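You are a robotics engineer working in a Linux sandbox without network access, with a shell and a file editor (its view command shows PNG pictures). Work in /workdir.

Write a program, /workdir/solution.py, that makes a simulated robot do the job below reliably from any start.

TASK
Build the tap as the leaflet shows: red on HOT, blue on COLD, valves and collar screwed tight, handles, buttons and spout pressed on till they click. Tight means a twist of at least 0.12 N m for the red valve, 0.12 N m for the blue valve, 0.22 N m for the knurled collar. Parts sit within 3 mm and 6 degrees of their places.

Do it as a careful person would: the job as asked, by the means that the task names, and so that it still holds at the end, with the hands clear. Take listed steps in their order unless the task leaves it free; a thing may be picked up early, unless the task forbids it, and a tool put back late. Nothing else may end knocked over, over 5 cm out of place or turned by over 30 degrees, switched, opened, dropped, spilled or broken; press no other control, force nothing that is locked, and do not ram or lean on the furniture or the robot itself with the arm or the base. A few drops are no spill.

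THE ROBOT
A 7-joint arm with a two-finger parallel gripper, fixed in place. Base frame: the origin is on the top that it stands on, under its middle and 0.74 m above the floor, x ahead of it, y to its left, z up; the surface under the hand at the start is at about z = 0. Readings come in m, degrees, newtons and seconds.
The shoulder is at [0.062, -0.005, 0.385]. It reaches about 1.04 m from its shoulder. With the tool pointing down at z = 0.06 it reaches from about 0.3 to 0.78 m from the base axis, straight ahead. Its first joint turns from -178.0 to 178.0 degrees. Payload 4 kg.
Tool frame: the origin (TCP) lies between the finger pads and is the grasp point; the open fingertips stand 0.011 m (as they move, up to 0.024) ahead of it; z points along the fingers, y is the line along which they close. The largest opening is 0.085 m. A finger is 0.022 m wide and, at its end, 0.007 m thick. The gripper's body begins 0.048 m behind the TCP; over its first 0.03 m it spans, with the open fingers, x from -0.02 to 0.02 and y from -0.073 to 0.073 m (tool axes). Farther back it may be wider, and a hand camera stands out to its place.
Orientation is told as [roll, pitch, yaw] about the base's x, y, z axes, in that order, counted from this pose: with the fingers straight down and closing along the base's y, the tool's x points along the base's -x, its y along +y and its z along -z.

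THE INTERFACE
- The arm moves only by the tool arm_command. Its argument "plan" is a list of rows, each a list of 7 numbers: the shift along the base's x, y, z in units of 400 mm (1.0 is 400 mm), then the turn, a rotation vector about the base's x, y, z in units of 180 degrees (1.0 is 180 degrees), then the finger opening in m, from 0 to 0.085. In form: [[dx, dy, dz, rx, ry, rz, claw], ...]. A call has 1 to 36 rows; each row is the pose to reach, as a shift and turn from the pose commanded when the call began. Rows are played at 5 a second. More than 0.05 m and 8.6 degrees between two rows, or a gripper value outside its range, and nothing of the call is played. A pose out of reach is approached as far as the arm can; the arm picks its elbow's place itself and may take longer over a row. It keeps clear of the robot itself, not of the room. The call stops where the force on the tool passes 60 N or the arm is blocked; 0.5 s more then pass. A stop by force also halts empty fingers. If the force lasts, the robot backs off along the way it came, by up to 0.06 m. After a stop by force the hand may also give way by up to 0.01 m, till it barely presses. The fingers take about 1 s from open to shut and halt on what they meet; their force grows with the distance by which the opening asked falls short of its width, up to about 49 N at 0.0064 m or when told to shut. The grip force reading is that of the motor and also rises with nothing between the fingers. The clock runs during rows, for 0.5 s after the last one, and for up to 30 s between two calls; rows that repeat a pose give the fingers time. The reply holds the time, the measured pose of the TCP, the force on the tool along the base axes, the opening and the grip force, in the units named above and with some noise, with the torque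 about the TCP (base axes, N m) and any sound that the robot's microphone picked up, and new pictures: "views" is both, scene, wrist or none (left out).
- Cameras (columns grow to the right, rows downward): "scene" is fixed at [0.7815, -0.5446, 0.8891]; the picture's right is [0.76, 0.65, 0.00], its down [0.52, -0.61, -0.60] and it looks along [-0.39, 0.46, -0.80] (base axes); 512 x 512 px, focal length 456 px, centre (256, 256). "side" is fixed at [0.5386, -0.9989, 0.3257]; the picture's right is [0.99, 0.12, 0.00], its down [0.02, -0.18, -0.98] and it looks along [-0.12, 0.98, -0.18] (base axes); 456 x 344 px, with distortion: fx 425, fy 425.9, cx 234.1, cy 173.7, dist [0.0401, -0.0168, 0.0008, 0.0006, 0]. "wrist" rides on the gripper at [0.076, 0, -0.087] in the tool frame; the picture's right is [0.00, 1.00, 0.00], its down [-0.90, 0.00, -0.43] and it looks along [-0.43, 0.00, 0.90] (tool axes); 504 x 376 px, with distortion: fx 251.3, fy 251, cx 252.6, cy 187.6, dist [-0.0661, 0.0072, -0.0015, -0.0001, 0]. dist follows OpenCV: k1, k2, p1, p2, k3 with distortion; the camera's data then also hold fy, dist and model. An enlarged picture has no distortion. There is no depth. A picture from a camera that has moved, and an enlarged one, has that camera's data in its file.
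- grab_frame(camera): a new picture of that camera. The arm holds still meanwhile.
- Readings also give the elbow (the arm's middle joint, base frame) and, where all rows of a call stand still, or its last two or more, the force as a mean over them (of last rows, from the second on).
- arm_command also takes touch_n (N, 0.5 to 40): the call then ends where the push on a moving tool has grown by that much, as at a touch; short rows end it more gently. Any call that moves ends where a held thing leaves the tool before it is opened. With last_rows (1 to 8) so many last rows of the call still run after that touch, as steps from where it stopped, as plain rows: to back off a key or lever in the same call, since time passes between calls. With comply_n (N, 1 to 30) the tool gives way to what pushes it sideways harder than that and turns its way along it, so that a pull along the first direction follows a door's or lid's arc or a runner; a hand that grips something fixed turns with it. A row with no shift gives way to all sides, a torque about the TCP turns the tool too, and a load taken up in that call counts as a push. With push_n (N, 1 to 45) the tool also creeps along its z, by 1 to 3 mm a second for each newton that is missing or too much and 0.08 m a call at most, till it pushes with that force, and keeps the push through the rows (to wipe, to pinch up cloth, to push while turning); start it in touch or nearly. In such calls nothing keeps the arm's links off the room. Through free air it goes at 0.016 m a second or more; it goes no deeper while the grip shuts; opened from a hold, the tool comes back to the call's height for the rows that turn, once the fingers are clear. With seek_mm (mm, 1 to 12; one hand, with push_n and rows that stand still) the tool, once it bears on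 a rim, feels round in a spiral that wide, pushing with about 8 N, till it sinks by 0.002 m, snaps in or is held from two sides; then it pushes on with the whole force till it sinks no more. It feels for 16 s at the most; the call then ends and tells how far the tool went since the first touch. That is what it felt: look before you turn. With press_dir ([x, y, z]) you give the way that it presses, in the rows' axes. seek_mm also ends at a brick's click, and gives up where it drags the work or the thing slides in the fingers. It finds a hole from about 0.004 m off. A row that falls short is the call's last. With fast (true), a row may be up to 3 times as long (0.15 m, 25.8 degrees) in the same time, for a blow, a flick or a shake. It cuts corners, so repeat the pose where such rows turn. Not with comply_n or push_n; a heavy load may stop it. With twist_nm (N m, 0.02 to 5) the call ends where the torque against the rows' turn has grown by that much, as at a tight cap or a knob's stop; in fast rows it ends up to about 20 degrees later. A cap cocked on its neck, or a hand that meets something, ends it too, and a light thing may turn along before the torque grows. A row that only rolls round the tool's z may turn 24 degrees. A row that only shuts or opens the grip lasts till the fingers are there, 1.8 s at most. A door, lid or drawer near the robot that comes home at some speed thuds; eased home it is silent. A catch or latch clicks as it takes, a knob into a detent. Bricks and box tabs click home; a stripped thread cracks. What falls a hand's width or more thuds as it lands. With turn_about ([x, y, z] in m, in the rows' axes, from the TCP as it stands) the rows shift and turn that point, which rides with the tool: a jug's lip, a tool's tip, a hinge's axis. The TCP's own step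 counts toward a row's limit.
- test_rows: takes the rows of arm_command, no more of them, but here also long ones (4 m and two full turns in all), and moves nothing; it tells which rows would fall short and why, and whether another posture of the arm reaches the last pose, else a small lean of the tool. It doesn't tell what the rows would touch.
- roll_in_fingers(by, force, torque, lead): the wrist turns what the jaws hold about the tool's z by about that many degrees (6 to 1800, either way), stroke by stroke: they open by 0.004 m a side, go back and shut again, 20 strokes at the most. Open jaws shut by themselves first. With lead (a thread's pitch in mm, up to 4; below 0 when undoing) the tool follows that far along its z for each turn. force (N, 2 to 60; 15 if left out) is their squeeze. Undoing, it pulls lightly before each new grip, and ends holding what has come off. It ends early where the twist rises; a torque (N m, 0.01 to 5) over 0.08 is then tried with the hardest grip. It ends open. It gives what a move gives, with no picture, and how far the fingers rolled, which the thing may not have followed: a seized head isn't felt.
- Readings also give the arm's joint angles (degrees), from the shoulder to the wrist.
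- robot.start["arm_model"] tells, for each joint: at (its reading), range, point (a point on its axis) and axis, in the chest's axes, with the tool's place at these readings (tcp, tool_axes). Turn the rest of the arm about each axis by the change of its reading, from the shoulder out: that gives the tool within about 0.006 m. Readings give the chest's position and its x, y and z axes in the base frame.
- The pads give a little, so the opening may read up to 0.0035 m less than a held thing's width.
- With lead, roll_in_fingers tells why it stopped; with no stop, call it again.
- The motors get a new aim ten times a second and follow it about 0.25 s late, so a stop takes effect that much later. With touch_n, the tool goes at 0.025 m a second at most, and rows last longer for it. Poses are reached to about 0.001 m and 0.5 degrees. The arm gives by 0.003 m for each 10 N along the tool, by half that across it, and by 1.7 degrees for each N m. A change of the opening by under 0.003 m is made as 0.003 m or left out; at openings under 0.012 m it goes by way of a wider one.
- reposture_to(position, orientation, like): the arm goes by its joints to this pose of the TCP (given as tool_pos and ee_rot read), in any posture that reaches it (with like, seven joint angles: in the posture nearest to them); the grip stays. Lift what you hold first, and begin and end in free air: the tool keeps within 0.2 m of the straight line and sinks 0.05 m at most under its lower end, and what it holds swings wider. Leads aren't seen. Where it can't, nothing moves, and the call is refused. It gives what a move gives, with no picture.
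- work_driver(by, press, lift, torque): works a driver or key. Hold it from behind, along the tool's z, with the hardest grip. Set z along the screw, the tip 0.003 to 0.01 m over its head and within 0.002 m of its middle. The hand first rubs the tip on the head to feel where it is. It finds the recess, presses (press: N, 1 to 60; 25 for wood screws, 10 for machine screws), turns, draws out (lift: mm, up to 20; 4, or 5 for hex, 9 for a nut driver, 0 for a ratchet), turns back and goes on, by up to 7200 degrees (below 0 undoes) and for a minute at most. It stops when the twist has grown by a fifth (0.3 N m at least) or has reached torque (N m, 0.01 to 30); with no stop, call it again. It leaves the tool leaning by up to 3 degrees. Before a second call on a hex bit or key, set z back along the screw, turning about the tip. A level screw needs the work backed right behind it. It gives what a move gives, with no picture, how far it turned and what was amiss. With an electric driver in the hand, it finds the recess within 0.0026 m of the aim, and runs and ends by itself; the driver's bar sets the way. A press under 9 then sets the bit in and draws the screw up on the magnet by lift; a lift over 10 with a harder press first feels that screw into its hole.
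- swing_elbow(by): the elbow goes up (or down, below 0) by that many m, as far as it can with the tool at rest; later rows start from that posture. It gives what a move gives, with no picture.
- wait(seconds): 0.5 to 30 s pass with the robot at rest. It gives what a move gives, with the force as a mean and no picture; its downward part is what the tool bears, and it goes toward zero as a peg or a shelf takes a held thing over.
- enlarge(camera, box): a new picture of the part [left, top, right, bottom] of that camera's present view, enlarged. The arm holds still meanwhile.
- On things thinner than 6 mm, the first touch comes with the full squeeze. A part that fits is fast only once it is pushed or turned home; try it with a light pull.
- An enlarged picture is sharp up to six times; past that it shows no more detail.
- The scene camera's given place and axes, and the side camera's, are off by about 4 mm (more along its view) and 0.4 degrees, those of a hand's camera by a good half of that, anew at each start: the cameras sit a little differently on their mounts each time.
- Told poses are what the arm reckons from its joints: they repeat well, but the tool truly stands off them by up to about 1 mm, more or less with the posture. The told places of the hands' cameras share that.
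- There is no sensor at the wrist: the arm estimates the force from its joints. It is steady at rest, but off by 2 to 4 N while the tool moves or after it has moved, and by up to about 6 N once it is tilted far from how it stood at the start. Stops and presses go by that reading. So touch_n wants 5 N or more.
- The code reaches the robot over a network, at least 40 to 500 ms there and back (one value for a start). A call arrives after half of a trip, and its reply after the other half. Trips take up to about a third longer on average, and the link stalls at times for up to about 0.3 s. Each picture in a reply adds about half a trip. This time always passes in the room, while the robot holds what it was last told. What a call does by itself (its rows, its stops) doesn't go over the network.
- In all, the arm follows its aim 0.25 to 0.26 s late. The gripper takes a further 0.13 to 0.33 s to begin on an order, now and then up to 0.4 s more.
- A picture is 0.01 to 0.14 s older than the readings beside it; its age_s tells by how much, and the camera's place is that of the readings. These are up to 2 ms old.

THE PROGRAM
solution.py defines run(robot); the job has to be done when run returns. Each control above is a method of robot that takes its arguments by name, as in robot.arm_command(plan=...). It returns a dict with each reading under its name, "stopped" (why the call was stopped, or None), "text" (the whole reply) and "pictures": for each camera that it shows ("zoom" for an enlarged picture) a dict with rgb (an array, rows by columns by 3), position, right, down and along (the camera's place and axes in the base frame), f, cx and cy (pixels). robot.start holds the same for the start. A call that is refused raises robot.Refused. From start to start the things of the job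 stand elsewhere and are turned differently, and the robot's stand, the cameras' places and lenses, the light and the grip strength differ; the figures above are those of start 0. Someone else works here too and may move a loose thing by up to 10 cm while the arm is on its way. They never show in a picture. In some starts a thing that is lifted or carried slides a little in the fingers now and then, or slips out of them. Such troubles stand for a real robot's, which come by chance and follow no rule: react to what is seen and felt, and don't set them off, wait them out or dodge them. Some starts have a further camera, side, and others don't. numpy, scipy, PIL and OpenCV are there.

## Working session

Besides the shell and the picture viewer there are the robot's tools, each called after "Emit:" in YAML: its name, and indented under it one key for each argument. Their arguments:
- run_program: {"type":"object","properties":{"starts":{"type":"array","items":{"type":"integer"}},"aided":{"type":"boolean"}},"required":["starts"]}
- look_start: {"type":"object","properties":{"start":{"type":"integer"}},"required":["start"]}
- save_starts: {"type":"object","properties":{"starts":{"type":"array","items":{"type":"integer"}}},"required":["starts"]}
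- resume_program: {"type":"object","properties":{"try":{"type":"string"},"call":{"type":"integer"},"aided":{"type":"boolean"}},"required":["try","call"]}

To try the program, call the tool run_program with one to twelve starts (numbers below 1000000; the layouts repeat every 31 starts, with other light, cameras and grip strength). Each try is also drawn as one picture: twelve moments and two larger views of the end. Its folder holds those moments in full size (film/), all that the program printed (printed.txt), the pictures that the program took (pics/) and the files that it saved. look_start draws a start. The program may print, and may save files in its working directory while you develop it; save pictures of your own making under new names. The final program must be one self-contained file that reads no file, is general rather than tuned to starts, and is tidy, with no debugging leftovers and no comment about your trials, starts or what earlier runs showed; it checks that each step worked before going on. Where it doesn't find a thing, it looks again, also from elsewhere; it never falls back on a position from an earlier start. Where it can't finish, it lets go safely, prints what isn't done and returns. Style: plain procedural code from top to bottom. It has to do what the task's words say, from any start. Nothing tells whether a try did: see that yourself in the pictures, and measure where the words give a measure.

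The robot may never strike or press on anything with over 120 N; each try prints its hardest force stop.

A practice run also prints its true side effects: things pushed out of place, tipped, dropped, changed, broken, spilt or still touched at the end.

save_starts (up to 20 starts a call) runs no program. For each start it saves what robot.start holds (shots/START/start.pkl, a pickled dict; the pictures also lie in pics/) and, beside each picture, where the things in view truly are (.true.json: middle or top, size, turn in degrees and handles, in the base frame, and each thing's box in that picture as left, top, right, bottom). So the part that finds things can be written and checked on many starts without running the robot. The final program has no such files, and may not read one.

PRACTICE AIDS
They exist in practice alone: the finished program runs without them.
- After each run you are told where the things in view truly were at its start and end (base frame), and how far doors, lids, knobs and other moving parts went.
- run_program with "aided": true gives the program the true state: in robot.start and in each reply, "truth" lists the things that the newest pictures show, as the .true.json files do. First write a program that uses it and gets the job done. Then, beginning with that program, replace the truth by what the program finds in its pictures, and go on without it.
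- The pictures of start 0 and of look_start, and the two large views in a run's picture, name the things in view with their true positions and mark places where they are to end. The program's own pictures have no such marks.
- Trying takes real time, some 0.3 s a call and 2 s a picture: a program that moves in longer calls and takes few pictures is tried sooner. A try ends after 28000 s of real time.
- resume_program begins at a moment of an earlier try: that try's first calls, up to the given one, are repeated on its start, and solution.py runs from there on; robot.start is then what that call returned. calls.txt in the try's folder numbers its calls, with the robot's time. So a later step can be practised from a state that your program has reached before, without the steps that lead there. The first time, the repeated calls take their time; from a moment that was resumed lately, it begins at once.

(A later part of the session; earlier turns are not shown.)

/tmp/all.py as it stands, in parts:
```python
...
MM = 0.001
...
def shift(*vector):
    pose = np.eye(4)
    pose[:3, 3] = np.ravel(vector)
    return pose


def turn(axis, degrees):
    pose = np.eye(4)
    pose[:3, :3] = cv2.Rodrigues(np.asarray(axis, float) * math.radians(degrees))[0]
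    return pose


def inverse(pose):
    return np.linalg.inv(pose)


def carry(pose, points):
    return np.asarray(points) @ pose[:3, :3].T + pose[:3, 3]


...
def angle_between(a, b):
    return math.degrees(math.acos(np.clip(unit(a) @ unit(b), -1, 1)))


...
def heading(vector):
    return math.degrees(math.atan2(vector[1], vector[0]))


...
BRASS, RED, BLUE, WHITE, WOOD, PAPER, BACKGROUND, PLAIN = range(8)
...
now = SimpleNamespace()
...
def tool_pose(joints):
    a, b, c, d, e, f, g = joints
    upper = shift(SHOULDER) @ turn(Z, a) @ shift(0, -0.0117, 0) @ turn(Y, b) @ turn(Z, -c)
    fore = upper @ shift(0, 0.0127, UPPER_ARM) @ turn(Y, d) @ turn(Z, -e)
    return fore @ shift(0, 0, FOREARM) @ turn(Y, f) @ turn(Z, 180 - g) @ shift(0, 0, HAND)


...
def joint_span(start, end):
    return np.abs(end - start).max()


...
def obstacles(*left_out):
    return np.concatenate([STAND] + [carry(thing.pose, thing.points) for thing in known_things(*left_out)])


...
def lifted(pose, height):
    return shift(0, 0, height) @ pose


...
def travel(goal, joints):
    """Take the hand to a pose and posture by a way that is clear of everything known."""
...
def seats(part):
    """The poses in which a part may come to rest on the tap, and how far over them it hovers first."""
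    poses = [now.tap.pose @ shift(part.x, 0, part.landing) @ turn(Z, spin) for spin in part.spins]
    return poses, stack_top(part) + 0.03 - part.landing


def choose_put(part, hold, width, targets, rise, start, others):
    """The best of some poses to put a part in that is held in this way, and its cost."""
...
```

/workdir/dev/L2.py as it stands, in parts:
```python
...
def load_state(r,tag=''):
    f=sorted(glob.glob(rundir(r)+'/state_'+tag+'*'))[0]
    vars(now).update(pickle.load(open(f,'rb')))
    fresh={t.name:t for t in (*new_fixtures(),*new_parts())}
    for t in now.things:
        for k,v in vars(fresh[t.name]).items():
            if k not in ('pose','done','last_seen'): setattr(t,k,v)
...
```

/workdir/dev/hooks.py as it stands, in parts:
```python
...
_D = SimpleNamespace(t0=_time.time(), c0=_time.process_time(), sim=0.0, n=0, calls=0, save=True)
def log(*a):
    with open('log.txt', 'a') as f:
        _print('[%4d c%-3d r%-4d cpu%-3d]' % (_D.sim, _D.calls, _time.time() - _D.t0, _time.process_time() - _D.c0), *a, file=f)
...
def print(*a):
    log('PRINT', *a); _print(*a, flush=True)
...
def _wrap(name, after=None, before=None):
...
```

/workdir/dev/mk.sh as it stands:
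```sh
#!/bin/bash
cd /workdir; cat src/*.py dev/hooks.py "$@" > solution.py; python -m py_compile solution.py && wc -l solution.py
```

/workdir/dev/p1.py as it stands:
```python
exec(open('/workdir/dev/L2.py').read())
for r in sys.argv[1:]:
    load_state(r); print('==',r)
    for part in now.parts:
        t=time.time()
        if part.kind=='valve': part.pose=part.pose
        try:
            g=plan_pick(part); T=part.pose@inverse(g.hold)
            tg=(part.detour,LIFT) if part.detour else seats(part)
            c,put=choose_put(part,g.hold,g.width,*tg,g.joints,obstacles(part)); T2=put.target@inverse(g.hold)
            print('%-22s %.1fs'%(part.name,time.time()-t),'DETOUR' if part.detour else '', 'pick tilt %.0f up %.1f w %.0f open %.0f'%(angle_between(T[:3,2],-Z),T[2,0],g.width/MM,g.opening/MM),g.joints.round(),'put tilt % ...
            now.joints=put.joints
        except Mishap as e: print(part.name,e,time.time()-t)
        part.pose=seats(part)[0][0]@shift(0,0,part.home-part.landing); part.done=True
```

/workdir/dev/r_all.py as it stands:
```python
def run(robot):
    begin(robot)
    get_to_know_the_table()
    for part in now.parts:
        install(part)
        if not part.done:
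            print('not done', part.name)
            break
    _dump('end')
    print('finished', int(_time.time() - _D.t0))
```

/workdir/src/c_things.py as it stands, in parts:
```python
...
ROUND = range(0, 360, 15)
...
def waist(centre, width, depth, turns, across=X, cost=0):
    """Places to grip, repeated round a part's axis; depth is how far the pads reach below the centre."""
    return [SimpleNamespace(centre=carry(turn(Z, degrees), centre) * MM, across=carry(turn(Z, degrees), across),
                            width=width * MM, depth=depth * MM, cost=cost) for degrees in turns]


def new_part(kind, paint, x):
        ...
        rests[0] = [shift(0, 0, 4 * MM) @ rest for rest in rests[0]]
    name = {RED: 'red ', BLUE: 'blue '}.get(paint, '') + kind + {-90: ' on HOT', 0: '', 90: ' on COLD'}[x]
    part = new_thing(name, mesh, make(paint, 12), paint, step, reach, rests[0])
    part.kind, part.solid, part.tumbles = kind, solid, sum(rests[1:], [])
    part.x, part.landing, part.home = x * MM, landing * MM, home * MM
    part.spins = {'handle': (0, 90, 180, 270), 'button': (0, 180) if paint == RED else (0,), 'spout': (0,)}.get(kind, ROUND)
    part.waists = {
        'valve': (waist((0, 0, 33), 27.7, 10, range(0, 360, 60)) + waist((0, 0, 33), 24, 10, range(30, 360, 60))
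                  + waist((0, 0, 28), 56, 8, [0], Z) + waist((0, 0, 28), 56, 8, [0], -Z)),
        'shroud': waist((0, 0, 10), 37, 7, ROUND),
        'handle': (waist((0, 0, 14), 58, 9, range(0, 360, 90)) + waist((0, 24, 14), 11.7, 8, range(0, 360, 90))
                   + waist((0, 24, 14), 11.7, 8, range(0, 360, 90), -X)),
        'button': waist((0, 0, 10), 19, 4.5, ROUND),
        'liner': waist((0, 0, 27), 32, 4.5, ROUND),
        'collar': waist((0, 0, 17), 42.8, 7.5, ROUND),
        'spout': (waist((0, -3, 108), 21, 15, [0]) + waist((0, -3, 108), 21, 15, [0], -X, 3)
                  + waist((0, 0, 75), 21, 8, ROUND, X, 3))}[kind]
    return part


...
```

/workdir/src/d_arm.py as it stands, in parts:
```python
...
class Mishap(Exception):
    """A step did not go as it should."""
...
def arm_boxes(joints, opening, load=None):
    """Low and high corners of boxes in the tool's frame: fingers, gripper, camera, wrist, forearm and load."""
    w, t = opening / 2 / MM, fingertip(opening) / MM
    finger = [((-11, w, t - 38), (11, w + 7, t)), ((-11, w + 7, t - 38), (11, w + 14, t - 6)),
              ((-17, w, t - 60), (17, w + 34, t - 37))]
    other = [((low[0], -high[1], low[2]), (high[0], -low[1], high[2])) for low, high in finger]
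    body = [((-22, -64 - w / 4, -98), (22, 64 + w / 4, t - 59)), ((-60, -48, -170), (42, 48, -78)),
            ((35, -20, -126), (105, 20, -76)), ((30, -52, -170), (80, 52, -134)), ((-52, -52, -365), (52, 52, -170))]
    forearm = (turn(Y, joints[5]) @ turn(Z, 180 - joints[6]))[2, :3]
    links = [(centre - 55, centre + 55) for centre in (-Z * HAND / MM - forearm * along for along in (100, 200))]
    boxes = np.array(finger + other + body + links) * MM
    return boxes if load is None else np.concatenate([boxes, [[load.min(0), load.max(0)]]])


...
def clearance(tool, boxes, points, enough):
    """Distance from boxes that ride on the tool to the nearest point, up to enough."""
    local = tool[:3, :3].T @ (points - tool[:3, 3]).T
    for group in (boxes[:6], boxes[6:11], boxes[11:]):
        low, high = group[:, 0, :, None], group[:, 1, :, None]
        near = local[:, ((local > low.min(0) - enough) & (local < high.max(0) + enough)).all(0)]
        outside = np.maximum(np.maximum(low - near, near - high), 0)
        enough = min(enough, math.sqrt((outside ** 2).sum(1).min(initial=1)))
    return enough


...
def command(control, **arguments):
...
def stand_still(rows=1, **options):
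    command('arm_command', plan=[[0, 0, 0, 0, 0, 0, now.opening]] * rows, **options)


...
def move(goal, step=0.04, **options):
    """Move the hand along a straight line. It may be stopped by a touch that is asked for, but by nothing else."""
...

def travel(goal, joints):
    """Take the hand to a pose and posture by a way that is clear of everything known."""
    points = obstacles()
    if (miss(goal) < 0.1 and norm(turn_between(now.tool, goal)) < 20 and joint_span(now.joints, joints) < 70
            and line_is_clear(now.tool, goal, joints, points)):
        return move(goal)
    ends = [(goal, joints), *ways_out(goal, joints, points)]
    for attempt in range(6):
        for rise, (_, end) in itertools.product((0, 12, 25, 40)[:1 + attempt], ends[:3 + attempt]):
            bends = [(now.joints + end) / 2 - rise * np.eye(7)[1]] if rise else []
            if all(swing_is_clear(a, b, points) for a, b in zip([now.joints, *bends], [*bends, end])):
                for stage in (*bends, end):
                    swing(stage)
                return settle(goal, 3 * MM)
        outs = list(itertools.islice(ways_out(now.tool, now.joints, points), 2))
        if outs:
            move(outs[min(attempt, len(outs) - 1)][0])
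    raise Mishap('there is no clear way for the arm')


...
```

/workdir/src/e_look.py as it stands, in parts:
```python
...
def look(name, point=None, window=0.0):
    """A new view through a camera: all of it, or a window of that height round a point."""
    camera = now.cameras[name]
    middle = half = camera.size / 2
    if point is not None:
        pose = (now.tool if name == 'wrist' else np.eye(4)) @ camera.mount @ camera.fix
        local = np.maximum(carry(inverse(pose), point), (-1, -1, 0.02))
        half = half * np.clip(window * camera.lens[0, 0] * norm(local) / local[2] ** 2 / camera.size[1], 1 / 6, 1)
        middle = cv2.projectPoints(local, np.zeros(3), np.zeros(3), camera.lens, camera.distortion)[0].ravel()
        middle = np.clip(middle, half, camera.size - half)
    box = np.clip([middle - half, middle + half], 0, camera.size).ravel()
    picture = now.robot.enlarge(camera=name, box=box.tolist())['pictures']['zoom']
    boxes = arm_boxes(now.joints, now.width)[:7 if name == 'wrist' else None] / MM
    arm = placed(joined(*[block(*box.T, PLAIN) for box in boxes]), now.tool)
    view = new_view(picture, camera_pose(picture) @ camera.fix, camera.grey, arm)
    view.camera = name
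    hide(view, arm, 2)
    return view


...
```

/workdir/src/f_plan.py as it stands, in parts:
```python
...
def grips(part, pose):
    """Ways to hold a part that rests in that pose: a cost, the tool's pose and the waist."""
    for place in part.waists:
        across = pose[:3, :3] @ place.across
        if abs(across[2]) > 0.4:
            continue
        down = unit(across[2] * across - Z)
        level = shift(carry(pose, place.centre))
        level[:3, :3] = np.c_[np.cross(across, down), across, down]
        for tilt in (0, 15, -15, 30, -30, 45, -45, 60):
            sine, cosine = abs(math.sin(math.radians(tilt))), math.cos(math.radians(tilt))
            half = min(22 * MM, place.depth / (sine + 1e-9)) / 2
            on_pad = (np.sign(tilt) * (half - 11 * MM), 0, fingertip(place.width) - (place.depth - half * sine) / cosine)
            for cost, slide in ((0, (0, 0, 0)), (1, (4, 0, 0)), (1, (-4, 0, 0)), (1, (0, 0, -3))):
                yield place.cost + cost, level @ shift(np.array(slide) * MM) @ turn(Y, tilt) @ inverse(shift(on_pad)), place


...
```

```bash
cd /workdir && python - <<'EOF'
s=open('src/c_things.py').read()
s=s.replace("waist((0, 0, 28), 56, 8, [0], Z) + waist((0, 0, 28), 56, 8, [0], -Z)","waist((0, 0, 28), 56, 5.5, [0], Z, 1) + waist((0, 0, 28), 56, 5.5, [0], -Z, 1)")
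s=s.replace("""(waist((0, -3, 108), 21, 15, [0]) + waist((0, -3, 108), 21, 15, [0], -X, 3)
                  + waist((0, 0, 75), 21, 8, ROUND, X, 3))""","""(waist((0, -3, 108), 21, 15, [0]) + waist((0, -3, 108), 21, 15, [0], -X, 1)
                  + waist((0, -4.8, 117), 21, 12, [0], X, 1) + waist((0, -4.8, 117), 21, 12, [0], -X, 2)
                  + waist((0, 0, 75), 21, 8, ROUND, X, 3))""")
open('src/c_things.py','w').write(s)
s=open('src/d_arm.py').read()
s=s.replace("""              ((-17, w, t - 60), (17, w + 34, t - 37))]""","""              ((-17, w, -48), (17, w + 34, t - 37)), ((-22, w + 6, -48), (22, 64 + w / 4, max(t - 59, -47)))]""")
s=s.replace("((-22, -64 - w / 4, -98), (22, 64 + w / 4, t - 59)), ((-60","((-22, -64 - w / 4, -98), (22, 64 + w / 4, -47)), ((-60")
s=s.replace("(boxes[:6], boxes[6:11], boxes[11:])","(boxes[:8], boxes[8:13], boxes[13:])")
open('src/d_arm.py','w').write(s)
s=open('src/e_look.py').read()
s=s.replace("[:7 if name == 'wrist' else None]","[:9 if name == 'wrist' else None]")
open('src/e_look.py','w').write(s)
s=open('src/f_plan.py').read()
s=s.replace("""            for cost, slide in ((0, (0, 0, 0)), (1, (4, 0, 0)), (1, (-4, 0, 0)), (1, (0, 0, -3))):
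                yield place.cost + cost, level @ shift(np.array(slide) * MM) @ turn(Y, tilt) @ inverse(shift(on_pad)), place
""","""            leaning = turn(Y, tilt) @ shift(-np.array(on_pad))
            for aside, up in itertools.product((0, 4, -4, 7, -7), (0, 2.5)):
                yield place.cost + (aside / 4) ** 2 + up / 2, level @ shift(aside * MM, 0, -up * MM) @ leaning, place
""")
open('src/f_plan.py','w').write(s)
EOF
python dev/p1.py 015_start0 015_start1 015_start2 015_start3 2>&1 | cut -c1-190
```

```text
== 015_start0
red valve on HOT       15.0s DETOUR pick tilt 17 up -0.3 w 56 open 72 [-11.  43.   0. 133. -68.  18.  16.] put tilt 17 up -0.3 open 72 cost 0.7 [-58.  55.   0.  86. -21.  48. -20.]
blue valve on COLD     10.1s DETOUR pick tilt 1 up 0.0 w 28 open 44 [ 40.  42.   0. 126.   2.  13. -60.] put tilt 1 up 0.0 open 44 cost 0.8 [-48.  52.   0.  92.   1.  36.  -2.]
shroud on HOT          0.3s  pick tilt 15 up -0.3 w 37 open 53 [-29.  49.   0. 104. -12.  41. -21.] put tilt 15 up -0.3 open 53 cost 1.3 [ -9.  36.   0. 109. -16.  45. -38.]
shroud on COLD         0.4s  pick tilt 15 up -0.3 w 37 open 53 [-17.  43.   0. 130.  20.  22.  12.] put tilt 15 up -0.3 open 53 cost 1.6 [-7. 50.  0. 78. 13. 62. 45.]
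red handle on HOT      0.2s  pick tilt 0 up -0.0 w 58 open 74 [-17.  73.   0.  39.  -0.  68.  43.] put tilt 0 up -0.0 open 74 cost 0.7 [  0.  32.   0. 118.   0.  30.  45.]
blue handle on COLD    0.2s  pick tilt 0 up -0.0 w 58 open 74 [-30.  54.   0.  85.  -0.  40.  53.] put tilt 0 up 0.0 open 74 cost 0.2 [-14.  44.   0.  89.  -0.  46.  59.]
red button on HOT      0.5s  pick tilt 15 up -0.3 w 19 open 35 [ 21.  47.   0. 108.  31.  30.  56.] put tilt 15 up -0.3 open 35 cost 2.2 [ 10.  35.   0. 109.  16.  47.  38.]
blue button on COLD    0.5s  pick tilt 0 up -0.0 w 19 open 35 [-22.  59.   0.  73.  -0.  48.  97.] put tilt 0 up 0.0 open 35 cost 2.8 [-14.  43.   0.  88.   0.  48.  44.]
liner                  0.3s  pick tilt 15 up -0.3 w 32 open 48 [-30.  43.   0. 114.  12.  37.  19.] put tilt 14 up -0.3 open 48 cost 0.4 [-5. 45.  0. 89.  6. 59. 16.]
collar                 0.3s  pick tilt 0 up 0.0 w 43 open 59 [-25.  63.   0.  62.  -0.  55.  -5.] put tilt 0 up 0.0 open 59 cost 0.7 [ -8.  38.   0. 106.  -0.  36.  39.]
spout                  0.3s  pick tilt 0 up 0.0 w 21 open 37 [ 26.  26.   0. 127.  -0.  27.  18.] put tilt 3 up -0.1 open 37 cost 0.4 [-6. 30.  0. 99.  3. 53. 50.]
== 015_start1
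red valve on HOT       9.7s DETOUR pick tilt 17 up -0.3 w 56 open 62 [53. 60.  0. 73.  8. 62. 47.] put tilt 17 up -0.3 open 72 cost 0.7 [104.  58.   0.  78.  -9.  59.   6.]
blue valve on COLD     10.9s DETOUR pick tilt 0 up -0.0 w 56 open 72 [29. 49.  0. 99.  0. 31. 62.] put tilt 0 up -0.0 open 72 cost 0.7 [109.  50.   0.  98.  -0.  32. 132.]
shroud on HOT          1.2s  pick tilt 15 up -0.3 w 37 open 53 [33. 65.  0. 61. 16. 61. 61.] put tilt 16 up -0.3 open 53 cost 1.6 [ 58.  41.   0. 100.  10.  54.  24.]
shroud on COLD         0.6s  pick tilt 15 up -0.3 w 37 open 53 [69. 51.  0. 96. 12. 45. 26.] put tilt 15 up -0.3 open 53 cost 1.4 [43. 52.  0. 74. 12. 66. 41.]
red handle on HOT      0.2s  pick tilt 0 up -0.0 w 58 open 74 [38. 63.  0. 63. -0. 54. 27.] put tilt 0 up -0.0 open 74 cost 0.5 [ 51.  34.   0. 114.   0.  33.  38.]
blue handle on COLD    0.3s  pick tilt 0 up -0.0 w 58 open 74 [19. 54.  0. 87. -0. 39. 56.] put tilt 0 up -0.0 open 74 cost 0.2 [36. 45.  0. 87.  0. 48. 54.]
red button on HOT      0.8s  pick tilt 15 up 0.3 w 19 open 35 [ 33.  42.   0. 138.  58. -15.  -1.] put tilt 15 up 0.3 open 35 cost 2.5 [ 42.  28.   0. 126. -35.  19.  80.]
blue button on COLD    0.4s  pick tilt 15 up 0.3 w 19 open 35 [  1.  56.   0.  83. -20.  47. 118.] put tilt 15 up 0.3 open 35 cost 2.2 [ 27.  42.   0.  92. -21.  44.  93.]
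liner                  0.3s  pick tilt 1 up 0.0 w 32 open 48 [ 14.  70.   0.  43.  -1.  67. 140.] put tilt 1 up -0.0 open 48 cost 0.5 [ 43.  39.   0. 102.   1.  39.  90.]
collar                 0.3s  pick tilt 15 up 0.3 w 43 open 59 [ 20.  44.   0. 118. -30.  28. 144.] put tilt 14 up 0.2 open 59 cost 0.9 [ 34.  43.   0.  97. -17.  48. 128.]
spout                  0.3s  pick tilt 0 up 0.0 w 21 open 37 [ 77.  30.   0. 120.   1.  30.  12.] put tilt 2 up -0.0 open 37 cost 0.4 [43. 31.  0. 97.  2. 54. 45.]
== 015_start2
red valve on HOT       1.2s  pick tilt 30 up 0.5 w 28 open 44 [-38.  50.   0. 116.  65. -21. -26.] put tilt 60 up -0.9 open 44 cost 4.8 [32. 61.  0. 99. 37. 75. 14.]
blue valve on COLD     10.4s DETOUR pick tilt 1 up -0.0 w 28 open 44 [ -3.  48.   0. 103.  -2.  30.  28.] put tilt 1 up -0.0 open 44 cost 0.5 [-62.  52.   0.  91.  -0.  38.  85.]
shroud on HOT          1.0s  pick tilt 15 up 0.3 w 37 open 53 [  2.  63.   0.  66. -19.  49.  83.] put tilt 16 up 0.3 open 53 cost 1.9 [-17.  32.   0. 121. -22.  37. 141.]
shroud on COLD         0.8s  pick tilt 15 up 0.3 w 37 open 53 [-32.  53.   0.  93. -19.  44. 130.] put tilt 15 up 0.3 open 53 cost 1.5 [  5.  45.   0.  90. -14.  56. 139.]
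red handle on HOT      0.2s  pick tilt 0 up 0.0 w 58 open 74 [ 16.  76.   0.  33.  -0.  71. 123.] put tilt 0 up -0.0 open 74 cost 0.9 [ -4.  28.   0. 127.   0.  24.  48.]
blue handle on COLD    0.2s  pick tilt 15 up 0.3 w 58 open 74 [ -1.  69.   0.  51. -11.  48.  39.] put tilt 15 up 0.3 open 74 cost 1.0 [  7.  35.   0. 115. -27.  21.  62.]
red button on HOT      0.4s  pick tilt 15 up 0.3 w 19 open 35 [ 21.  53.   0.  90. -15.  24.  37.] put tilt 15 up 0.3 open 35 cost 2.4 [-18.  29.   0. 124. -26.  34. 130.]
blue button on COLD    0.4s  pick tilt 15 up 0.3 w 19 open 35 [-18.  49.   0. 101. -32.  26.  92.] put tilt 15 up 0.3 open 35 cost 1.8 [  3.  38.   0. 103. -23.  41. 105.]
liner                  0.3s  pick tilt 15 up -0.3 w 32 open 48 [ 25.  40.   0. 128.  45.  21.  36.] put tilt 15 up -0.3 open 48 cost 0.4 [ 18.  36.   0. 112.  23.  39.  53.]
collar                 0.4s  pick tilt 15 up 0.3 w 43 open 59 [ 21.  65.   0.  60. -11.  43.  33.] put tilt 15 up 0.3 open 59 cost 1.5 [ -6.  34.   0. 120. -34.  28. 112.]
spout                  0.2s  pick tilt 15 up -0.3 w 21 open 37 [-34.  25.   0. 134.  -5.  36.  -7.] put tilt 12 up -0.2 open 37 cost 0.8 [ -1.  29.   0. 102. -10.  58. -38.]
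== 015_start3
red valve on HOT       1.3s  pick tilt 30 up -0.5 w 28 open 44 [-11.  84.   0.  20.  12. 103.  24.] put tilt 60 up 0.9 open 44 cost 8.2 [-30.  61.   0. 102. 127. -70. -16.]
blue valve on COLD     10.2s DETOUR pick tilt 2 up -0.0 w 56 open 72 [ 12.  41.   0. 131. -10.   7. 144.] put tilt 2 up -0.0 open 72 cost 0.4 [-33.  51.   0.  96.  -2.  32. 122.]
shroud on HOT          0.9s  pick tilt 30 up 0.5 w 37 open 53 [  3.  85.   0.  19. -15.  50.  31.] put tilt 30 up 0.5 open 53 cost 3.2 [ -7.  48.   0.  91. -20.  67. 154.]
shroud on COLD         0.3s  pick tilt 15 up 0.3 w 37 open 53 [  7.  67.   0.  56. -13.  67. 133.] put tilt 15 up 0.3 open 53 cost 1.3 [ 11.  53.   0.  71. -14.  65. 130.]
red handle on HOT      0.2s  pick tilt 0 up -0.0 w 58 open 68 [ 32.  63.   0.  64.  -0.  53. 116.] put tilt 0 up 0.0 open 74 cost 0.4 [  7.  34.   0. 114.  -0.  32. 128.]
blue handle on COLD    0.2s  pick tilt 0 up -0.0 w 58 open 74 [ 29.  48.   0. 104.   1.  28. 158.] put tilt 0 up 0.0 open 74 cost 0.4 [ 19.  48.   0.  82.  -0.  51. 116.]
red button on HOT      0.4s  pick tilt 15 up -0.3 w 19 open 35 [35. 72.  0. 43. 17. 64. 92.] put tilt 15 up -0.3 open 35 cost 2.5 [ 6. 40.  0. 97. -2. 58. -5.]
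blue button on COLD    0.4s  pick tilt 15 up 0.3 w 19 open 35 [ 18.  65.   0.  60. -10.  42.  34.] put tilt 15 up 0.3 open 35 cost 2.1 [ 10.  45.   0.  86. -20.  48.  93.]
liner                  0.3s  pick tilt 0 up 0.0 w 32 open 48 [ 31.  52.   0.  87.  -0.  41. 104.] put tilt 0 up 0.0 open 48 cost 0.2 [ 14.  40.   0.  99.  -0.  41. 107.]
collar                 0.3s  pick tilt 15 up -0.3 w 43 open 59 [ 39.  63.   0.  63.  13.  42. 134.] put tilt 15 up -0.3 open 59 cost 1.2 [ 23.  38.   0. 108.  28.  31.  87.]
spout                  0.2s  pick tilt 15 up -0.3 w 21 open 37 [-17.  27.   0. 129. -11.  38. -18.] put tilt 13 up -0.2 open 37 cost 1.0 [  7.  37.   0.  86. -11.  65. -46.]
```

```bash
cd /workdir && cat >> dev/hooks.py <<'EOF'
class _Proxy:
    def __init__(s, robot): s.r = robot
    def __getattr__(s, n):
        if n != 'enlarge': return getattr(s.r, n)
        def g(**k):
            r = s.r.enlarge(**k); _D.sim = r.get('time', _D.sim)
            part = getattr(_D, 'part', None)
            if part is not None and now.tap.pose is not None:
                for t in r.get('truth', []):
                    if part.kind in t['name'] and (part.paint not in (RED, BLUE) or part.name.split()[0] in t['name']) and not (part.kind == 'valve' and 'shroud' in t['name']) and not (part.kind == 'spout' and 'liner' in t['name']):
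                        log('      TRUE', t['name'], np.round(carry(inverse(now.tap.pose), t['centre']) / MM, 1), 'yaw', round(t['yaw'] - heading(now.tap.pose[:, 0])), 'tilt', t['tilt'])
            return r
        return g
def _begin(r, robot): now.robot = _Proxy(robot)
_wrap('begin', _begin)
_wrap('install', None, lambda part: setattr(_D, 'part', part))
EOF
dev/mk.sh dev/r_all.py
```

```text
1517 solution.py
```

Emit:
run_program:
  starts: [2]
  aided: true

```text
start 2: the program ran to its end; ended at 73 s after 67 calls; force stops 0; side effects: mixer hot valve is still touched; picture: runs/016_start2/film.png
truly, at the start (base frame, m): valve shroud middle [0.7, 0.107, 0.01], turned 97.0 degrees; valve shroud middle [0.498, -0.183, 0.01], turned -170.0 degrees; white spout liner middle [0.386, 0.066, 0.016], turned -62.0 degrees; red valve middle [0.543, -0.238, 0.012], turned -87.0 degrees; red cross handle middle [0.74, 0.192, 0.011], turned -132.0 degrees; red index button middle [0.609, 0.249, 0.008], turned -55.0 degrees; blue valve middle [0.526, -0.017, 0.012], turned -66.0 degrees; blue cross handle middle [0.797, 0.028, 0.011], turned 121.0 degrees; blue index button middle [0.567, -0.088, 0.008], turned -7.0 degrees; knurled collar middle [0.707, 0.303, 0.012], turned 105.0 degrees; swan neck spout middle [0.278, -0.137, 0.081], turned 45.0 degrees; leaflet middle [0.317, 0.24, 0.133], turned 45.0 degrees
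truly, at the end (base frame, m): valve shroud middle [0.7, 0.107, 0.01], turned 97.0 degrees; valve shroud middle [0.498, -0.183, 0.01], turned -170.0 degrees; white spout liner middle [0.386, 0.066, 0.016], turned -62.0 degrees; red valve middle [0.543, -0.238, 0.107], turned -87.0 degrees; red cross handle middle [0.74, 0.192, 0.011], turned -132.0 degrees; red index button middle [0.609, 0.249, 0.008], turned -55.0 degrees; blue valve middle [0.526, -0.017, 0.012], turned -66.0 degrees; blue cross handle middle [0.797, 0.028, 0.011], turned 121.0 degrees; blue index button middle [0.567, -0.088, 0.008], turned -7.0 degrees; knurled collar middle [0.707, 0.303, 0.012], turned 105.0 degrees; swan neck spout middle [0.278, -0.137, 0.081], turned 45.0 degrees
red valve on HOT: reposture_to was refused: it found no way there; nothing moved
red valve on HOT: reposture_to was refused: it found no way there; nothing moved
red valve on HOT: reposture_to was refused: it found no way there; nothing moved
red valve on HOT: reposture_to was refused: it found no way there; nothing moved
red valve on HOT: reposture_to was refused: it found no way there; nothing moved
red valve on HOT: reposture_to was refused: it found no way there; nothing moved
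red valve on HOT: reposture_to was refused: it found no way there; nothing moved
red valve on HOT: reposture_to was refused: it found no way there; nothing moved
red valve on HOT: reposture_to was refused: it found no way there; nothing moved
red valve on HOT: reposture_to was refused: it found no way there; nothing moved
not done red valve on HOT
finished 86
```

```bash
cd /workdir && sed -n '/=== install/,$p' runs/016_start2/log.txt | cut -c1-250 | head -40; tail -12 runs/016_start2/calls.txt | cut -c1-400
```

```text
[  49 c47  r67   cpu13 ] === install red valve on HOT
[  49 c47  r68   cpu13 ]   plan red valve on HOT tool (-141.6 -253.4 28.9 | yaw -41.3 tilt 29.9) camup 0.50 width 0.0277 open 0.0437 J [-38.  50.   0. 115.  67. -21. -28.] 
[  54 c48  r69   cpu13 ]    . arm_c 1 (98.6 80.9 292.0 | yaw -22.3 tilt 0.2) w44.1 F [-0.3 -0.3 -0.3] J [23 24  1 98  0 58  0]  
[  57 c49  r71   cpu13 ]    . repos 0 (-18.1 -221.6 182.3 | yaw -33.7 tilt 22.9) w44.1 F [-0.4  0.2  1.6] J [ -7  37   1 106  31  18 -12]  
[  60 c50  r73   cpu13 ]    . repos 0 (-140.8 -253.1 83.3 | yaw -41.4 tilt 29.8) w44.1 F [ 0.5 -0.4  0.9] J [-39  50  -1 115  67 -21 -28]  
[  60 c50  r73   cpu13 ]       TRUE red valve [-132.1 -262.6   13.3] yaw -132 tilt 90
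[  60 c51  r73   cpu13 ]       look [ 1.3 -0.7 -0.1] [ 0.06 -0.16 -0.12]
[  60 c51  r73   cpu13 ]       fit #36 c51 edges 0.80 moved [ 0.3 -0.1 -0.4] [-0.   0.  -0.3]
[  60 c51  r73   cpu13 ]     like wrist red valve on HOT 0.80 (-111.9 -281.7 12.9 | yaw -131.5 tilt 90.0)
[  62 c52  r74   cpu14 ]    . arm_c 1 (-142.1 -254.6 59.2 | yaw -41.3 tilt 29.8) w44.1 F [-0.3 -0.6 -0.1] J [-37  54   2 115  62 -24 -23]  
[  62 c53  r75   cpu14 ]    . arm_c 1 (-142.4 -254.6 58.9 | yaw -41.9 tilt 29.8) w44.1 F [-0.2 -1.3 -0.1] J [-37  54   2 115  61 -24 -23]  
[  65 c54  r76   cpu14 ]    . arm_c 7 (-142.5 -254.9 28.3 | yaw -41.8 tilt 29.8) w44.1 F [ 0.1 -1.3  1.1] J [-35  58   5 114  56 -28 -19] {'touch_n': 12} 
[  66 c55  r77   cpu14 ]    . arm_c 1 (-143.1 -254.9 28.2 | yaw -41.4 tilt 30.2) w27.5 F [ 0.8 -1.   1.8] J [-35  58   5 114  57 -28 -18]  
[  68 c56  r78   cpu14 ]    . arm_c 3 (-142.8 -254.6 83.7 | yaw -41.8 tilt 29.8) w27.5 F [ 0.  -0.3  0.8] J [-38  50   0 115  66 -21 -27]  
[  69 c57  r79   cpu14 ]    . arm_c 2 (-142.2 -254.3 123.2 | yaw -41.7 tilt 29.8) w27.5 F [ 0.5 -0.6 -0.3] J [-44  45  -8 115  79 -14 -40]  
[  69 c57  r80   cpu14 ] PRINT red valve on HOT: reposture_to was refused: it found no way there; nothing moved
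[  69 c57  r80   cpu14 ] PRINT red valve on HOT: reposture_to was refused: it found no way there; nothing moved
[  69 c57  r81   cpu14 ] PRINT red valve on HOT: reposture_to was refused: it found no way there; nothing moved
[  69 c57  r82   cpu14 ] PRINT red valve on HOT: reposture_to was refused: it found no way there; nothing moved
[  69 c57  r82   cpu14 ] PRINT red valve on HOT: reposture_to was refused: it found no way there; nothing moved
[  69 c57  r83   cpu14 ] PRINT red valve on HOT: reposture_to was refused: it found no way there; nothing moved
[  69 c57  r84   cpu15 ] PRINT red valve on HOT: reposture_to was refused: it found no way there; nothing moved
[  69 c57  r84   cpu15 ] PRINT red valve on HOT: reposture_to was refused: it found no way there; nothing moved
[  69 c57  r85   cpu15 ] PRINT red valve on HOT: reposture_to was refused: it found no way there; nothing moved
[  69 c57  r86   cpu15 ] PRINT red valve on HOT: reposture_to was refused: it found no way there; nothing moved
[  69 c57  r86   cpu15 ] === end red valve on HOT False
[  69 c57  r86   cpu15 ] PRINT not done red valve on HOT
[  69 c57  r86   cpu15 ] PRINT finished 86
46 51.4 s enlarge
47 52.0 s enlarge
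48 54.5 s arm_command
49 57.6 s reposture_to
50 60.6 s reposture_to
51 60.8 s enlarge
52 62.0 s arm_command
53 62.9 s arm_command
54 65.0 s arm_command
55 66.6 s arm_command
56 68.0 s arm_command
57 69.2 s arm_command
```

```bash
cd /workdir && cat > dev/t1.py <<'EOF'
exec(open('/workdir/dev/L2.py').read())
a=np.array([-44,45,-8,115,79,-14,-40.]); b=np.array([32,61,0,99,37,75,14.])
for j in np.linspace(a,b,9):
    T=tool_pose(j); print(j.round(),T[:3,3],T[:3,2])
EOF
python dev/t1.py; ls runs/016_start2; grep -n "reposture" runs/016_start2/*.txt | tail -3; cat runs/016_start2/calls.txt | head -3
```

```text
[-44.  45.  -8. 115.  79. -14. -40.] [ 0.5315 -0.2441  0.122 ] [ 0.4989  0.019  -0.8664]
[-34.  47.  -7. 113.  74.  -3. -33.] [ 0.5369 -0.2237  0.093 ] [ 0.3761 -0.0637 -0.9244]
[-25.  49.  -6. 111.  68.   8. -26.] [ 0.5345 -0.1994  0.0722] [ 0.2512 -0.1593 -0.9547]
[-16.  51.  -5. 109.  63.  19. -20.] [ 0.5248 -0.1721  0.0603] [ 0.1302 -0.2661 -0.9551]
[ -6.  53.  -4. 107.  58.  30. -13.] [ 0.5083 -0.1424  0.0579] [ 0.0192 -0.3815 -0.9242]
[  4.  55.  -3. 105.  53.  42.  -6.] [ 0.4861 -0.1106  0.0649] [-0.0763 -0.5013 -0.8619]
[ 13.  57.  -2. 103.  48.  53.   0.] [ 0.4587 -0.077   0.0809] [-0.1517 -0.6202 -0.7697]
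[ 22.  59.  -1. 101.  42.  64.   7.] [ 0.4269 -0.0414  0.1051] [-0.2039 -0.732  -0.6501]
[32. 61.  0. 99. 37. 75. 14.] [ 0.3911 -0.004   0.1364] [-0.2316 -0.8302 -0.5071]
calls.txt
film
film.png
fit_001.jpg
fit_002.jpg
fit_003.jpg
fit_004.jpg
fit_005.jpg
fit_006.jpg
fit_007.jpg
fit_008.jpg
fit_009.jpg
fit_010.jpg
fit_011.jpg
fit_012.jpg
fit_013.jpg
fit_014.jpg
fit_015.jpg
fit_016.jpg
fit_017.jpg
fit_018.jpg
fit_019.jpg
fit_020.jpg
fit_021.jpg
fit_022.jpg
fit_023.jpg
fit_024.jpg
fit_025.jpg
fit_026.jpg
fit_027.jpg
fit_028.jpg
fit_029.jpg
fit_030.jpg
fit_031.jpg
fit_032.jpg
fit_033.jpg
fit_034.jpg
fit_035.jpg
fit_036.jpg
log.txt
pics
printed.txt
solution.py
state_00_c47.pkl
state_end_c57.pkl
runs/016_start2/printed.txt:8:red valve on HOT: reposture_to was refused: it found no way there; nothing moved
runs/016_start2/printed.txt:9:red valve on HOT: reposture_to was refused: it found no way there; nothing moved
runs/016_start2/printed.txt:10:red valve on HOT: reposture_to was refused: it found no way there; nothing moved
1 0.5 s enlarge
2 4.1 s enlarge
3 4.8 s enlarge
```

```bash
cd /workdir && cat > dev/t1.py <<'EOF'
exec(open('/workdir/dev/L2.py').read())
load_state('016_start2','end')
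part=now.held
put = choose_put(part, now.hold, now.width, *seats(part), now.joints, obstacles())[1]
print(now.joints, put.joints)
def swing(end):
    for joints in np.linspace(now.joints, end, 2 + int(joint_span(now.joints[:6], end[:6]) / 60))[1:]:
        print('stage',joints.round(),tool_pose(joints)[:3,3])
        for j in np.linspace(now.joints,joints,6): print('      ',tool_pose(j)[:3,3])
        now.joints=joints
def settle(*a): pass
travel(lifted(put.target, put.rise) @ inverse(now.hold), put.joints)
EOF
python dev/t1.py
```

```text
[-43.8  44.8  -7.9 115.4  79.1 -14.3 -39.5] [31.8392 60.55    0.     99.3215 37.3389 75.1351 14.1631]
stage [ -6.  48.  -4. 108.  58.  34. -10.] [ 0.5124 -0.1566  0.1034]
       [ 0.5304 -0.2401  0.1225]
       [ 0.5353 -0.2295  0.1064]
       [ 0.536  -0.2159  0.0965]
       [ 0.5323 -0.1992  0.0928]
       [ 0.5245 -0.1794  0.0952]
       [ 0.5124 -0.1566  0.1034]
stage [ 32.  50.   0. 101.  36.  82.  19.] [ 0.3919 -0.0062  0.2201]
       [ 0.5124 -0.1566  0.1034]
       [ 0.4961 -0.131   0.1171]
       [ 0.4758 -0.1027  0.1361]
       [ 0.4515 -0.0723  0.1599]
       [ 0.4234 -0.0399  0.1881]
       [ 0.3919 -0.0062  0.2201]
```

```bash
cd /workdir && cat > dev/r_t.py <<'EOF'
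def rep(j, like=True, tag=''):
    tool = tool_pose(j)
    o = Rotation.from_matrix(tool[:3, :3] * [-1, 1, -1]).as_euler('xyz', degrees=True)
    try:
        r = now.robot.reposture_to(position=tool[:3, 3].tolist(), orientation=o.tolist(), **({'like': list(map(float, j))} if like else {}))
        print(tag, 'ok', np.round(tool[:3, 3], 3), j, '->', r['joint angles'], r['stopped'], r['time']); return True
    except now.robot.Refused as e:
        print(tag, 'REF', np.round(tool[:3, 3], 3), j, e); return False
def run(robot):
    now.robot = robot
    home = [-43.8, 44.8, -7.9, 115.4, 79.1, -14.3, -39.5]
    for j, like in (([-6, 48, -4, 108, 58, 34, -10], True), ([-6, 48, -4, 108, 58, 34, -10], False), ([-6, 48, 0, 108, 58, 34, -10], True), ([-6, 44, 0, 108, 58, 34, -10], True), ([-6, 40, 0, 108, 58, 34, -10], True),
                    ([-6, 30, 0, 108, 58, 34, -10], True), ([32, 50, 0, 101, 36, 82, 19], True), ([-40, 40, 0, 115, 79, -14, -39], True), ([-25, 45, -6, 111, 68, 10, -25], True), ([-25, 48, -6, 111, 68, 10, -25], True)):
        if rep(j, like):
            rep(home, tag='   back')
EOF
dev/mk.sh dev/r_t.py
```

```text
1522 solution.py
```

Emit:
resume_program:
  try: "016_start2"
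  call: 57

```text
start 2: the program ran to its end; ended at 82 s after 13 calls; force stops 0; side effects: mixer hot valve is still touched; picture: runs/017_start2/film.png
truly, at the start (base frame, m): valve shroud middle [0.7, 0.107, 0.01], turned 97.0 degrees; valve shroud middle [0.498, -0.183, 0.01], turned -170.0 degrees; white spout liner middle [0.386, 0.066, 0.016], turned -62.0 degrees; red valve middle [0.543, -0.238, 0.012], turned -87.0 degrees; red cross handle middle [0.74, 0.192, 0.011], turned -132.0 degrees; red index button middle [0.609, 0.249, 0.008], turned -55.0 degrees; blue valve middle [0.526, -0.017, 0.012], turned -66.0 degrees; blue cross handle middle [0.797, 0.028, 0.011], turned 121.0 degrees; blue index button middle [0.567, -0.088, 0.008], turned -7.0 degrees; knurled collar middle [0.707, 0.303, 0.012], turned 105.0 degrees; swan neck spout middle [0.278, -0.137, 0.081], turned 45.0 degrees; leaflet middle [0.317, 0.24, 0.133], turned 45.0 degrees
truly, at the end (base frame, m): valve shroud middle [0.7, 0.107, 0.01], turned 97.0 degrees; valve shroud middle [0.498, -0.183, 0.01], turned -170.0 degrees; white spout liner middle [0.386, 0.066, 0.016], turned -62.0 degrees; red valve middle [0.544, -0.24, 0.108], turned -87.0 degrees; red cross handle middle [0.74, 0.192, 0.011], turned -132.0 degrees; red index button middle [0.609, 0.249, 0.008], turned -55.0 degrees; blue valve middle [0.526, -0.017, 0.012], turned -66.0 degrees; blue cross handle middle [0.797, 0.028, 0.011], turned 121.0 degrees; blue index button middle [0.567, -0.088, 0.008], turned -7.0 degrees; knurled collar middle [0.707, 0.303, 0.012], turned 105.0 degrees; swan neck spout middle [0.278, -0.137, 0.081], turned 45.0 degrees
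 REF [ 0.513 -0.158  0.101] [-6, 48, -4, 108, 58, 34, -10] it found no way there; nothing moved
 REF [ 0.513 -0.158  0.101] [-6, 48, -4, 108, 58, 34, -10] it found no way there; nothing moved
 REF [ 0.503 -0.193  0.107] [-6, 48, 0, 108, 58, 34, -10] it found no way there; nothing moved
 REF [ 0.521 -0.195  0.14 ] [-6, 44, 0, 108, 58, 34, -10] it found no way there; nothing moved
 REF [ 0.537 -0.197  0.174] [-6, 40, 0, 108, 58, 34, -10] it found no way there; nothing moved
 REF [ 0.566 -0.2    0.264] [-6, 30, 0, 108, 58, 34, -10] it found no way there; nothing moved
 REF [ 0.391 -0.004  0.222] [32, 50, 0, 101, 36, 82, 19] it found no way there; nothing moved
 ok [ 0.524 -0.292  0.156] [-40, 40, 0, 115, 79, -14, -39] -> [-41.1, 40.1, -1.4, 114.7, 80.7, -13.2, -40.3] None 72.2
   back ok [ 0.53  -0.24   0.123] [-43.8, 44.8, -7.9, 115.4, 79.1, -14.3, -39.5] -> [-42.4, 44.7, -5.7, 115.6, 79.0, -15.9, -39.9] None 73.3
 ok [ 0.546 -0.215  0.108] [-25, 45, -6, 111, 68, 10, -25] -> [-24.2, 44.9, -4.8, 110.8, 63.2, 9.5, -20.3] None 75.5
   back ok [ 0.53  -0.24   0.123] [-43.8, 44.8, -7.9, 115.4, 79.1, -14.3, -39.5] -> [-44.9, 44.9, -9.3, 115.4, 79.1, -13.6, -38.9] None 77.6
 ok [ 0.533 -0.208  0.081] [-25, 48, -6, 111, 68, 10, -25] -> [-24.0, 47.9, -4.6, 111.1, 66.8, 9.1, -24.2] None 79.6
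   back ok [ 0.53  -0.24   0.123] [-43.8, 44.8, -7.9, 115.4, 79.1, -14.3, -39.5] -> [-45.3, 45.1, -9.6, 115.3, 79.3, -13.5, -39.0] None 81.7
```

```bash
cd /workdir && python - <<'EOF'
s=open('dev/r_t.py').read()
s=s[:s.index('def run')]
s=s.replace("print(tag, 'ok', np.round(tool[:3, 3], 3), j, '->', r['joint angles'], r['stopped'], r['time']); return True","tag or print('ok', np.round(tool[:3, 3], 3), j, '->', np.round(r['joint angles']), r['stopped'], r['time']); return True").replace("j, e); return","j); return")
open('dev/rep.py','w').write(s)
EOF
cat > dev/r_t.py <<'EOF'
def run(robot):
    now.robot = robot
    home = np.array([-44, 45, -8, 115, 79, -14, -40])
    for k, ds in ((0, (-20, -40)), (1, (-10, -20, -30)), (5, (-20, 20, 40, 60, 80)), (6, (45, 90, 170)), (3, (-20, -40))):
        for d in ds:
            j = home.copy(); j[k] += d
            if k != 1: j[1] -= 8
            if rep(j): rep(home, tag='   back')
    robot.arm_command(plan=[[0, 0, -0.1, 0, 0, 0, 0], [0, 0, -0.2, 0, 0, 0, 0], [0, 0, -0.235, 0, 0, 0, 0], [0, 0, -0.235, 0, 0, 0, 0.044], [0, 0, -0.12, 0, 0, 0, 0.044], [0, 0, 0, 0, 0, 0, 0.044]])
    print('released')
    for j in ([-6, 48, -4, 108, 58, 34, -10], [32, 50, 0, 101, 36, 82, 19]):
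        if rep(j): rep(home, tag='   back')
EOF
dev/mk.sh dev/rep.py dev/r_t.py
```

```text
1527 solution.py
```

Emit:
resume_program:
  try: "016_start2"
  call: 57

```text
start 2: the program ran to its end; ended at 144 s after 31 calls; force stops 0; side effects: none; picture: runs/018_start2/film.png
truly, at the start (base frame, m): valve shroud middle [0.7, 0.107, 0.01], turned 97.0 degrees; valve shroud middle [0.498, -0.183, 0.01], turned -170.0 degrees; white spout liner middle [0.386, 0.066, 0.016], turned -62.0 degrees; red valve middle [0.543, -0.238, 0.012], turned -87.0 degrees; red cross handle middle [0.74, 0.192, 0.011], turned -132.0 degrees; red index button middle [0.609, 0.249, 0.008], turned -55.0 degrees; blue valve middle [0.526, -0.017, 0.012], turned -66.0 degrees; blue cross handle middle [0.797, 0.028, 0.011], turned 121.0 degrees; blue index button middle [0.567, -0.088, 0.008], turned -7.0 degrees; knurled collar middle [0.707, 0.303, 0.012], turned 105.0 degrees; swan neck spout middle [0.278, -0.137, 0.081], turned 45.0 degrees; leaflet middle [0.317, 0.24, 0.133], turned 45.0 degrees
truly, at the end (base frame, m): valve shroud middle [0.7, 0.107, 0.01], turned 97.0 degrees; valve shroud middle [0.498, -0.183, 0.01], turned -170.0 degrees; white spout liner middle [0.386, 0.066, 0.016], turned -62.0 degrees; red valve middle [0.546, -0.244, 0.013], turned -88.0 degrees; red cross handle middle [0.74, 0.192, 0.011], turned -132.0 degrees; red index button middle [0.609, 0.249, 0.008], turned -55.0 degrees; blue valve middle [0.526, -0.017, 0.012], turned -66.0 degrees; blue cross handle middle [0.797, 0.028, 0.011], turned 121.0 degrees; blue index button middle [0.567, -0.088, 0.008], turned -7.0 degrees; knurled collar middle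 [0.707, 0.303, 0.012], turned 105.0 degrees; swan neck spout middle [0.278, -0.137, 0.081], turned 45.0 degrees
ok [ 0.433 -0.419  0.195] [-64  37  -8 115  79 -14 -40] -> [-64.  37.  -8. 115.  79. -14. -40.] None 71.0
ok [ 0.268 -0.521  0.195] [-84  37  -8 115  79 -14 -40] -> [-84.  37.  -8. 115.  79. -14. -40.] None 75.5
ok [ 0.559 -0.27   0.214] [-44  35  -8 115  79 -14 -40] -> [-46.  35. -11. 115.  80. -12. -41.] None 79.5
ok [ 0.574 -0.285  0.312] [-44  25  -8 115  79 -14 -40] -> [-44.  25.  -8. 115.  81. -14. -42.] None 82.7
ok [ 0.577 -0.288  0.412] [-44  15  -8 115  79 -14 -40] -> [-45.  15.  -9. 115.  79. -14. -40.] None 86.7
ok [ 0.607 -0.191  0.251] [-44  37  -8 115  79 -34 -40] -> [-44.  37.  -8. 115.  79. -33. -40.] None 90.9
ok [ 0.48  -0.339  0.17 ] [-44  37  -8 115  79   6 -40] -> [-42.  37.  -5. 115.  78.   4. -40.] None 94.7
ok [ 0.392 -0.401  0.178] [-44  37  -8 115  79  26 -40] -> [-43.  37.  -7. 115.  78.  25. -39.] None 99.4
 REF [ 0.303 -0.445  0.219] [-44  37  -8 115  79  46 -40]
 REF [ 0.222 -0.464  0.287] [-44  37  -8 115  79  66 -40]
ok [ 0.554 -0.266  0.195] [-44  37  -8 115  79 -14   5] -> [-44.  37.  -8. 115.  79. -14.   5.] None 107.2
 REF [ 0.554 -0.266  0.195] [-44  37  -8 115  79 -14  50]
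 REF [ 0.554 -0.266  0.195] [-44  37  -8 115  79 -14 130]
ok [ 0.678 -0.375  0.331] [-44  37  -8  95  79 -14 -40] -> [-44.  37.  -8.  95.  79. -14. -40.] None 114.1
ok [ 0.754 -0.454  0.514] [-44  37  -8  75  79 -14 -40] -> [-44.  37.  -9.  75.  81. -14. -41.] None 118.5
released
ok [ 0.513 -0.158  0.101] [-6, 48, -4, 108, 58, 34, -10] -> [ -6.  48.  -3. 108.  58.  34. -10.] None 129.0
ok [ 0.391 -0.004  0.222] [32, 50, 0, 101, 36, 82, 19] -> [ 32.  50.  -0. 101.  36.  82.  19.] None 137.9
```

```bash
cd /workdir && python - <<'EOF'
s=open('src/d_arm.py').read()
a=s.index('def swing(end):'); b=s.index('def travel(')
s=s[:a]+'''def swing(end):
    """Go to these joint angles, all joints together, in stages that tip a held part only a little."""
    downs = [tool_pose(joints)[2, :3] for joints in np.linspace(now.joints, end, 12)]
    tipping = sum(angle_between(a, b) for a, b in zip(downs, downs[1:])) if now.held else 0
    for joints in np.linspace(now.joints, end, 2 + int(max(joint_span(now.joints[:6], end[:6]) / 60, tipping / 30)))[1:]:
        tool = tool_pose(joints)
        orientation = Rotation.from_matrix(tool[:3, :3] * [-1, 1, -1]).as_euler('xyz', degrees=True)
        try:
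            command('reposture_to', position=tool[:3, 3].tolist(), orientation=orientation.tolist(), like=joints.tolist())
        except Mishap:
            for step in np.linspace(now.joints, joints, 6)[1:]:
                move(tool_pose(step))
        if now.stop:
            raise Mishap(now.stop)
    stand_still()


'''+s[b:]
open('src/d_arm.py','w').write(s)
s=open('dev/hooks.py').read()
s=s.replace("""        if n != 'enlarge': return getattr(s.r, n)
""","""        if n == 'reposture_to':
            def h(**k):
                try: return s.r.reposture_to(**k)
                except s.r.Refused as e:
                    log('   REFUSED', np.round(k['like']), e); raise
            return h
        if n != 'enlarge': return getattr(s.r, n)
""")
open('dev/hooks.py','w').write(s)
EOF
dev/mk.sh dev/r_all.py
```

```text
1530 solution.py
```

Emit:
run_program:
  starts: [2]
  aided: true

```text
start 2: the program ran to its end; ended at 1213 s after 622 calls; force stops 0; side effects: none; picture: runs/019_start2/film.png
truly, at the start (base frame, m): valve shroud middle [0.7, 0.107, 0.01], turned 97.0 degrees; valve shroud middle [0.498, -0.183, 0.01], turned -170.0 degrees; white spout liner middle [0.386, 0.066, 0.016], turned -62.0 degrees; red valve middle [0.543, -0.238, 0.012], turned -87.0 degrees; red cross handle middle [0.74, 0.192, 0.011], turned -132.0 degrees; red index button middle [0.609, 0.249, 0.008], turned -55.0 degrees; blue valve middle [0.526, -0.017, 0.012], turned -66.0 degrees; blue cross handle middle [0.797, 0.028, 0.011], turned 121.0 degrees; blue index button middle [0.567, -0.088, 0.008], turned -7.0 degrees; knurled collar middle [0.707, 0.303, 0.012], turned 105.0 degrees; swan neck spout middle [0.278, -0.137, 0.081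], turned 45.0 degrees; leaflet middle [0.317, 0.24, 0.133], turned 45.0 degrees
truly, at the end (base frame, m): valve shroud middle [0.39, -0.021, 0.08], turned 147.0 degrees; valve shroud middle [0.517, 0.106, 0.08], turned -121.0 degrees; white spout liner middle [0.453, 0.043, 0.075], turned -70.0 degrees; red valve middle [0.389, -0.021, 0.078], turned -15.0 degrees; red cross handle middle [0.389, -0.021, 0.104], turned 134.0 degrees; red index button middle [0.389, -0.021, 0.12], turned 45.0 degrees; blue valve middle [0.516, 0.106, 0.078], turned -15.0 degrees; blue cross handle middle [0.516, 0.106, 0.104], turned 135.0 degrees; blue index button middle [0.516, 0.106, 0.12], turned 47.0 degrees; knurled collar middle [0.453, 0.043, 0.083], turned 43.0 degrees; swan neck spout middle [0.488, 0.007, 0.131], turned 45.0 degrees; leaflet middle [0.317, 0.24, 0.133], turned 45.0 degrees
blue handle on COLD: it does not go on
spout: it does not sit right
spout: it does not sit right
spout: it is not home
spout: it does not sit right
spout: it is not home
spout: it does not sit right
finished 1032
```

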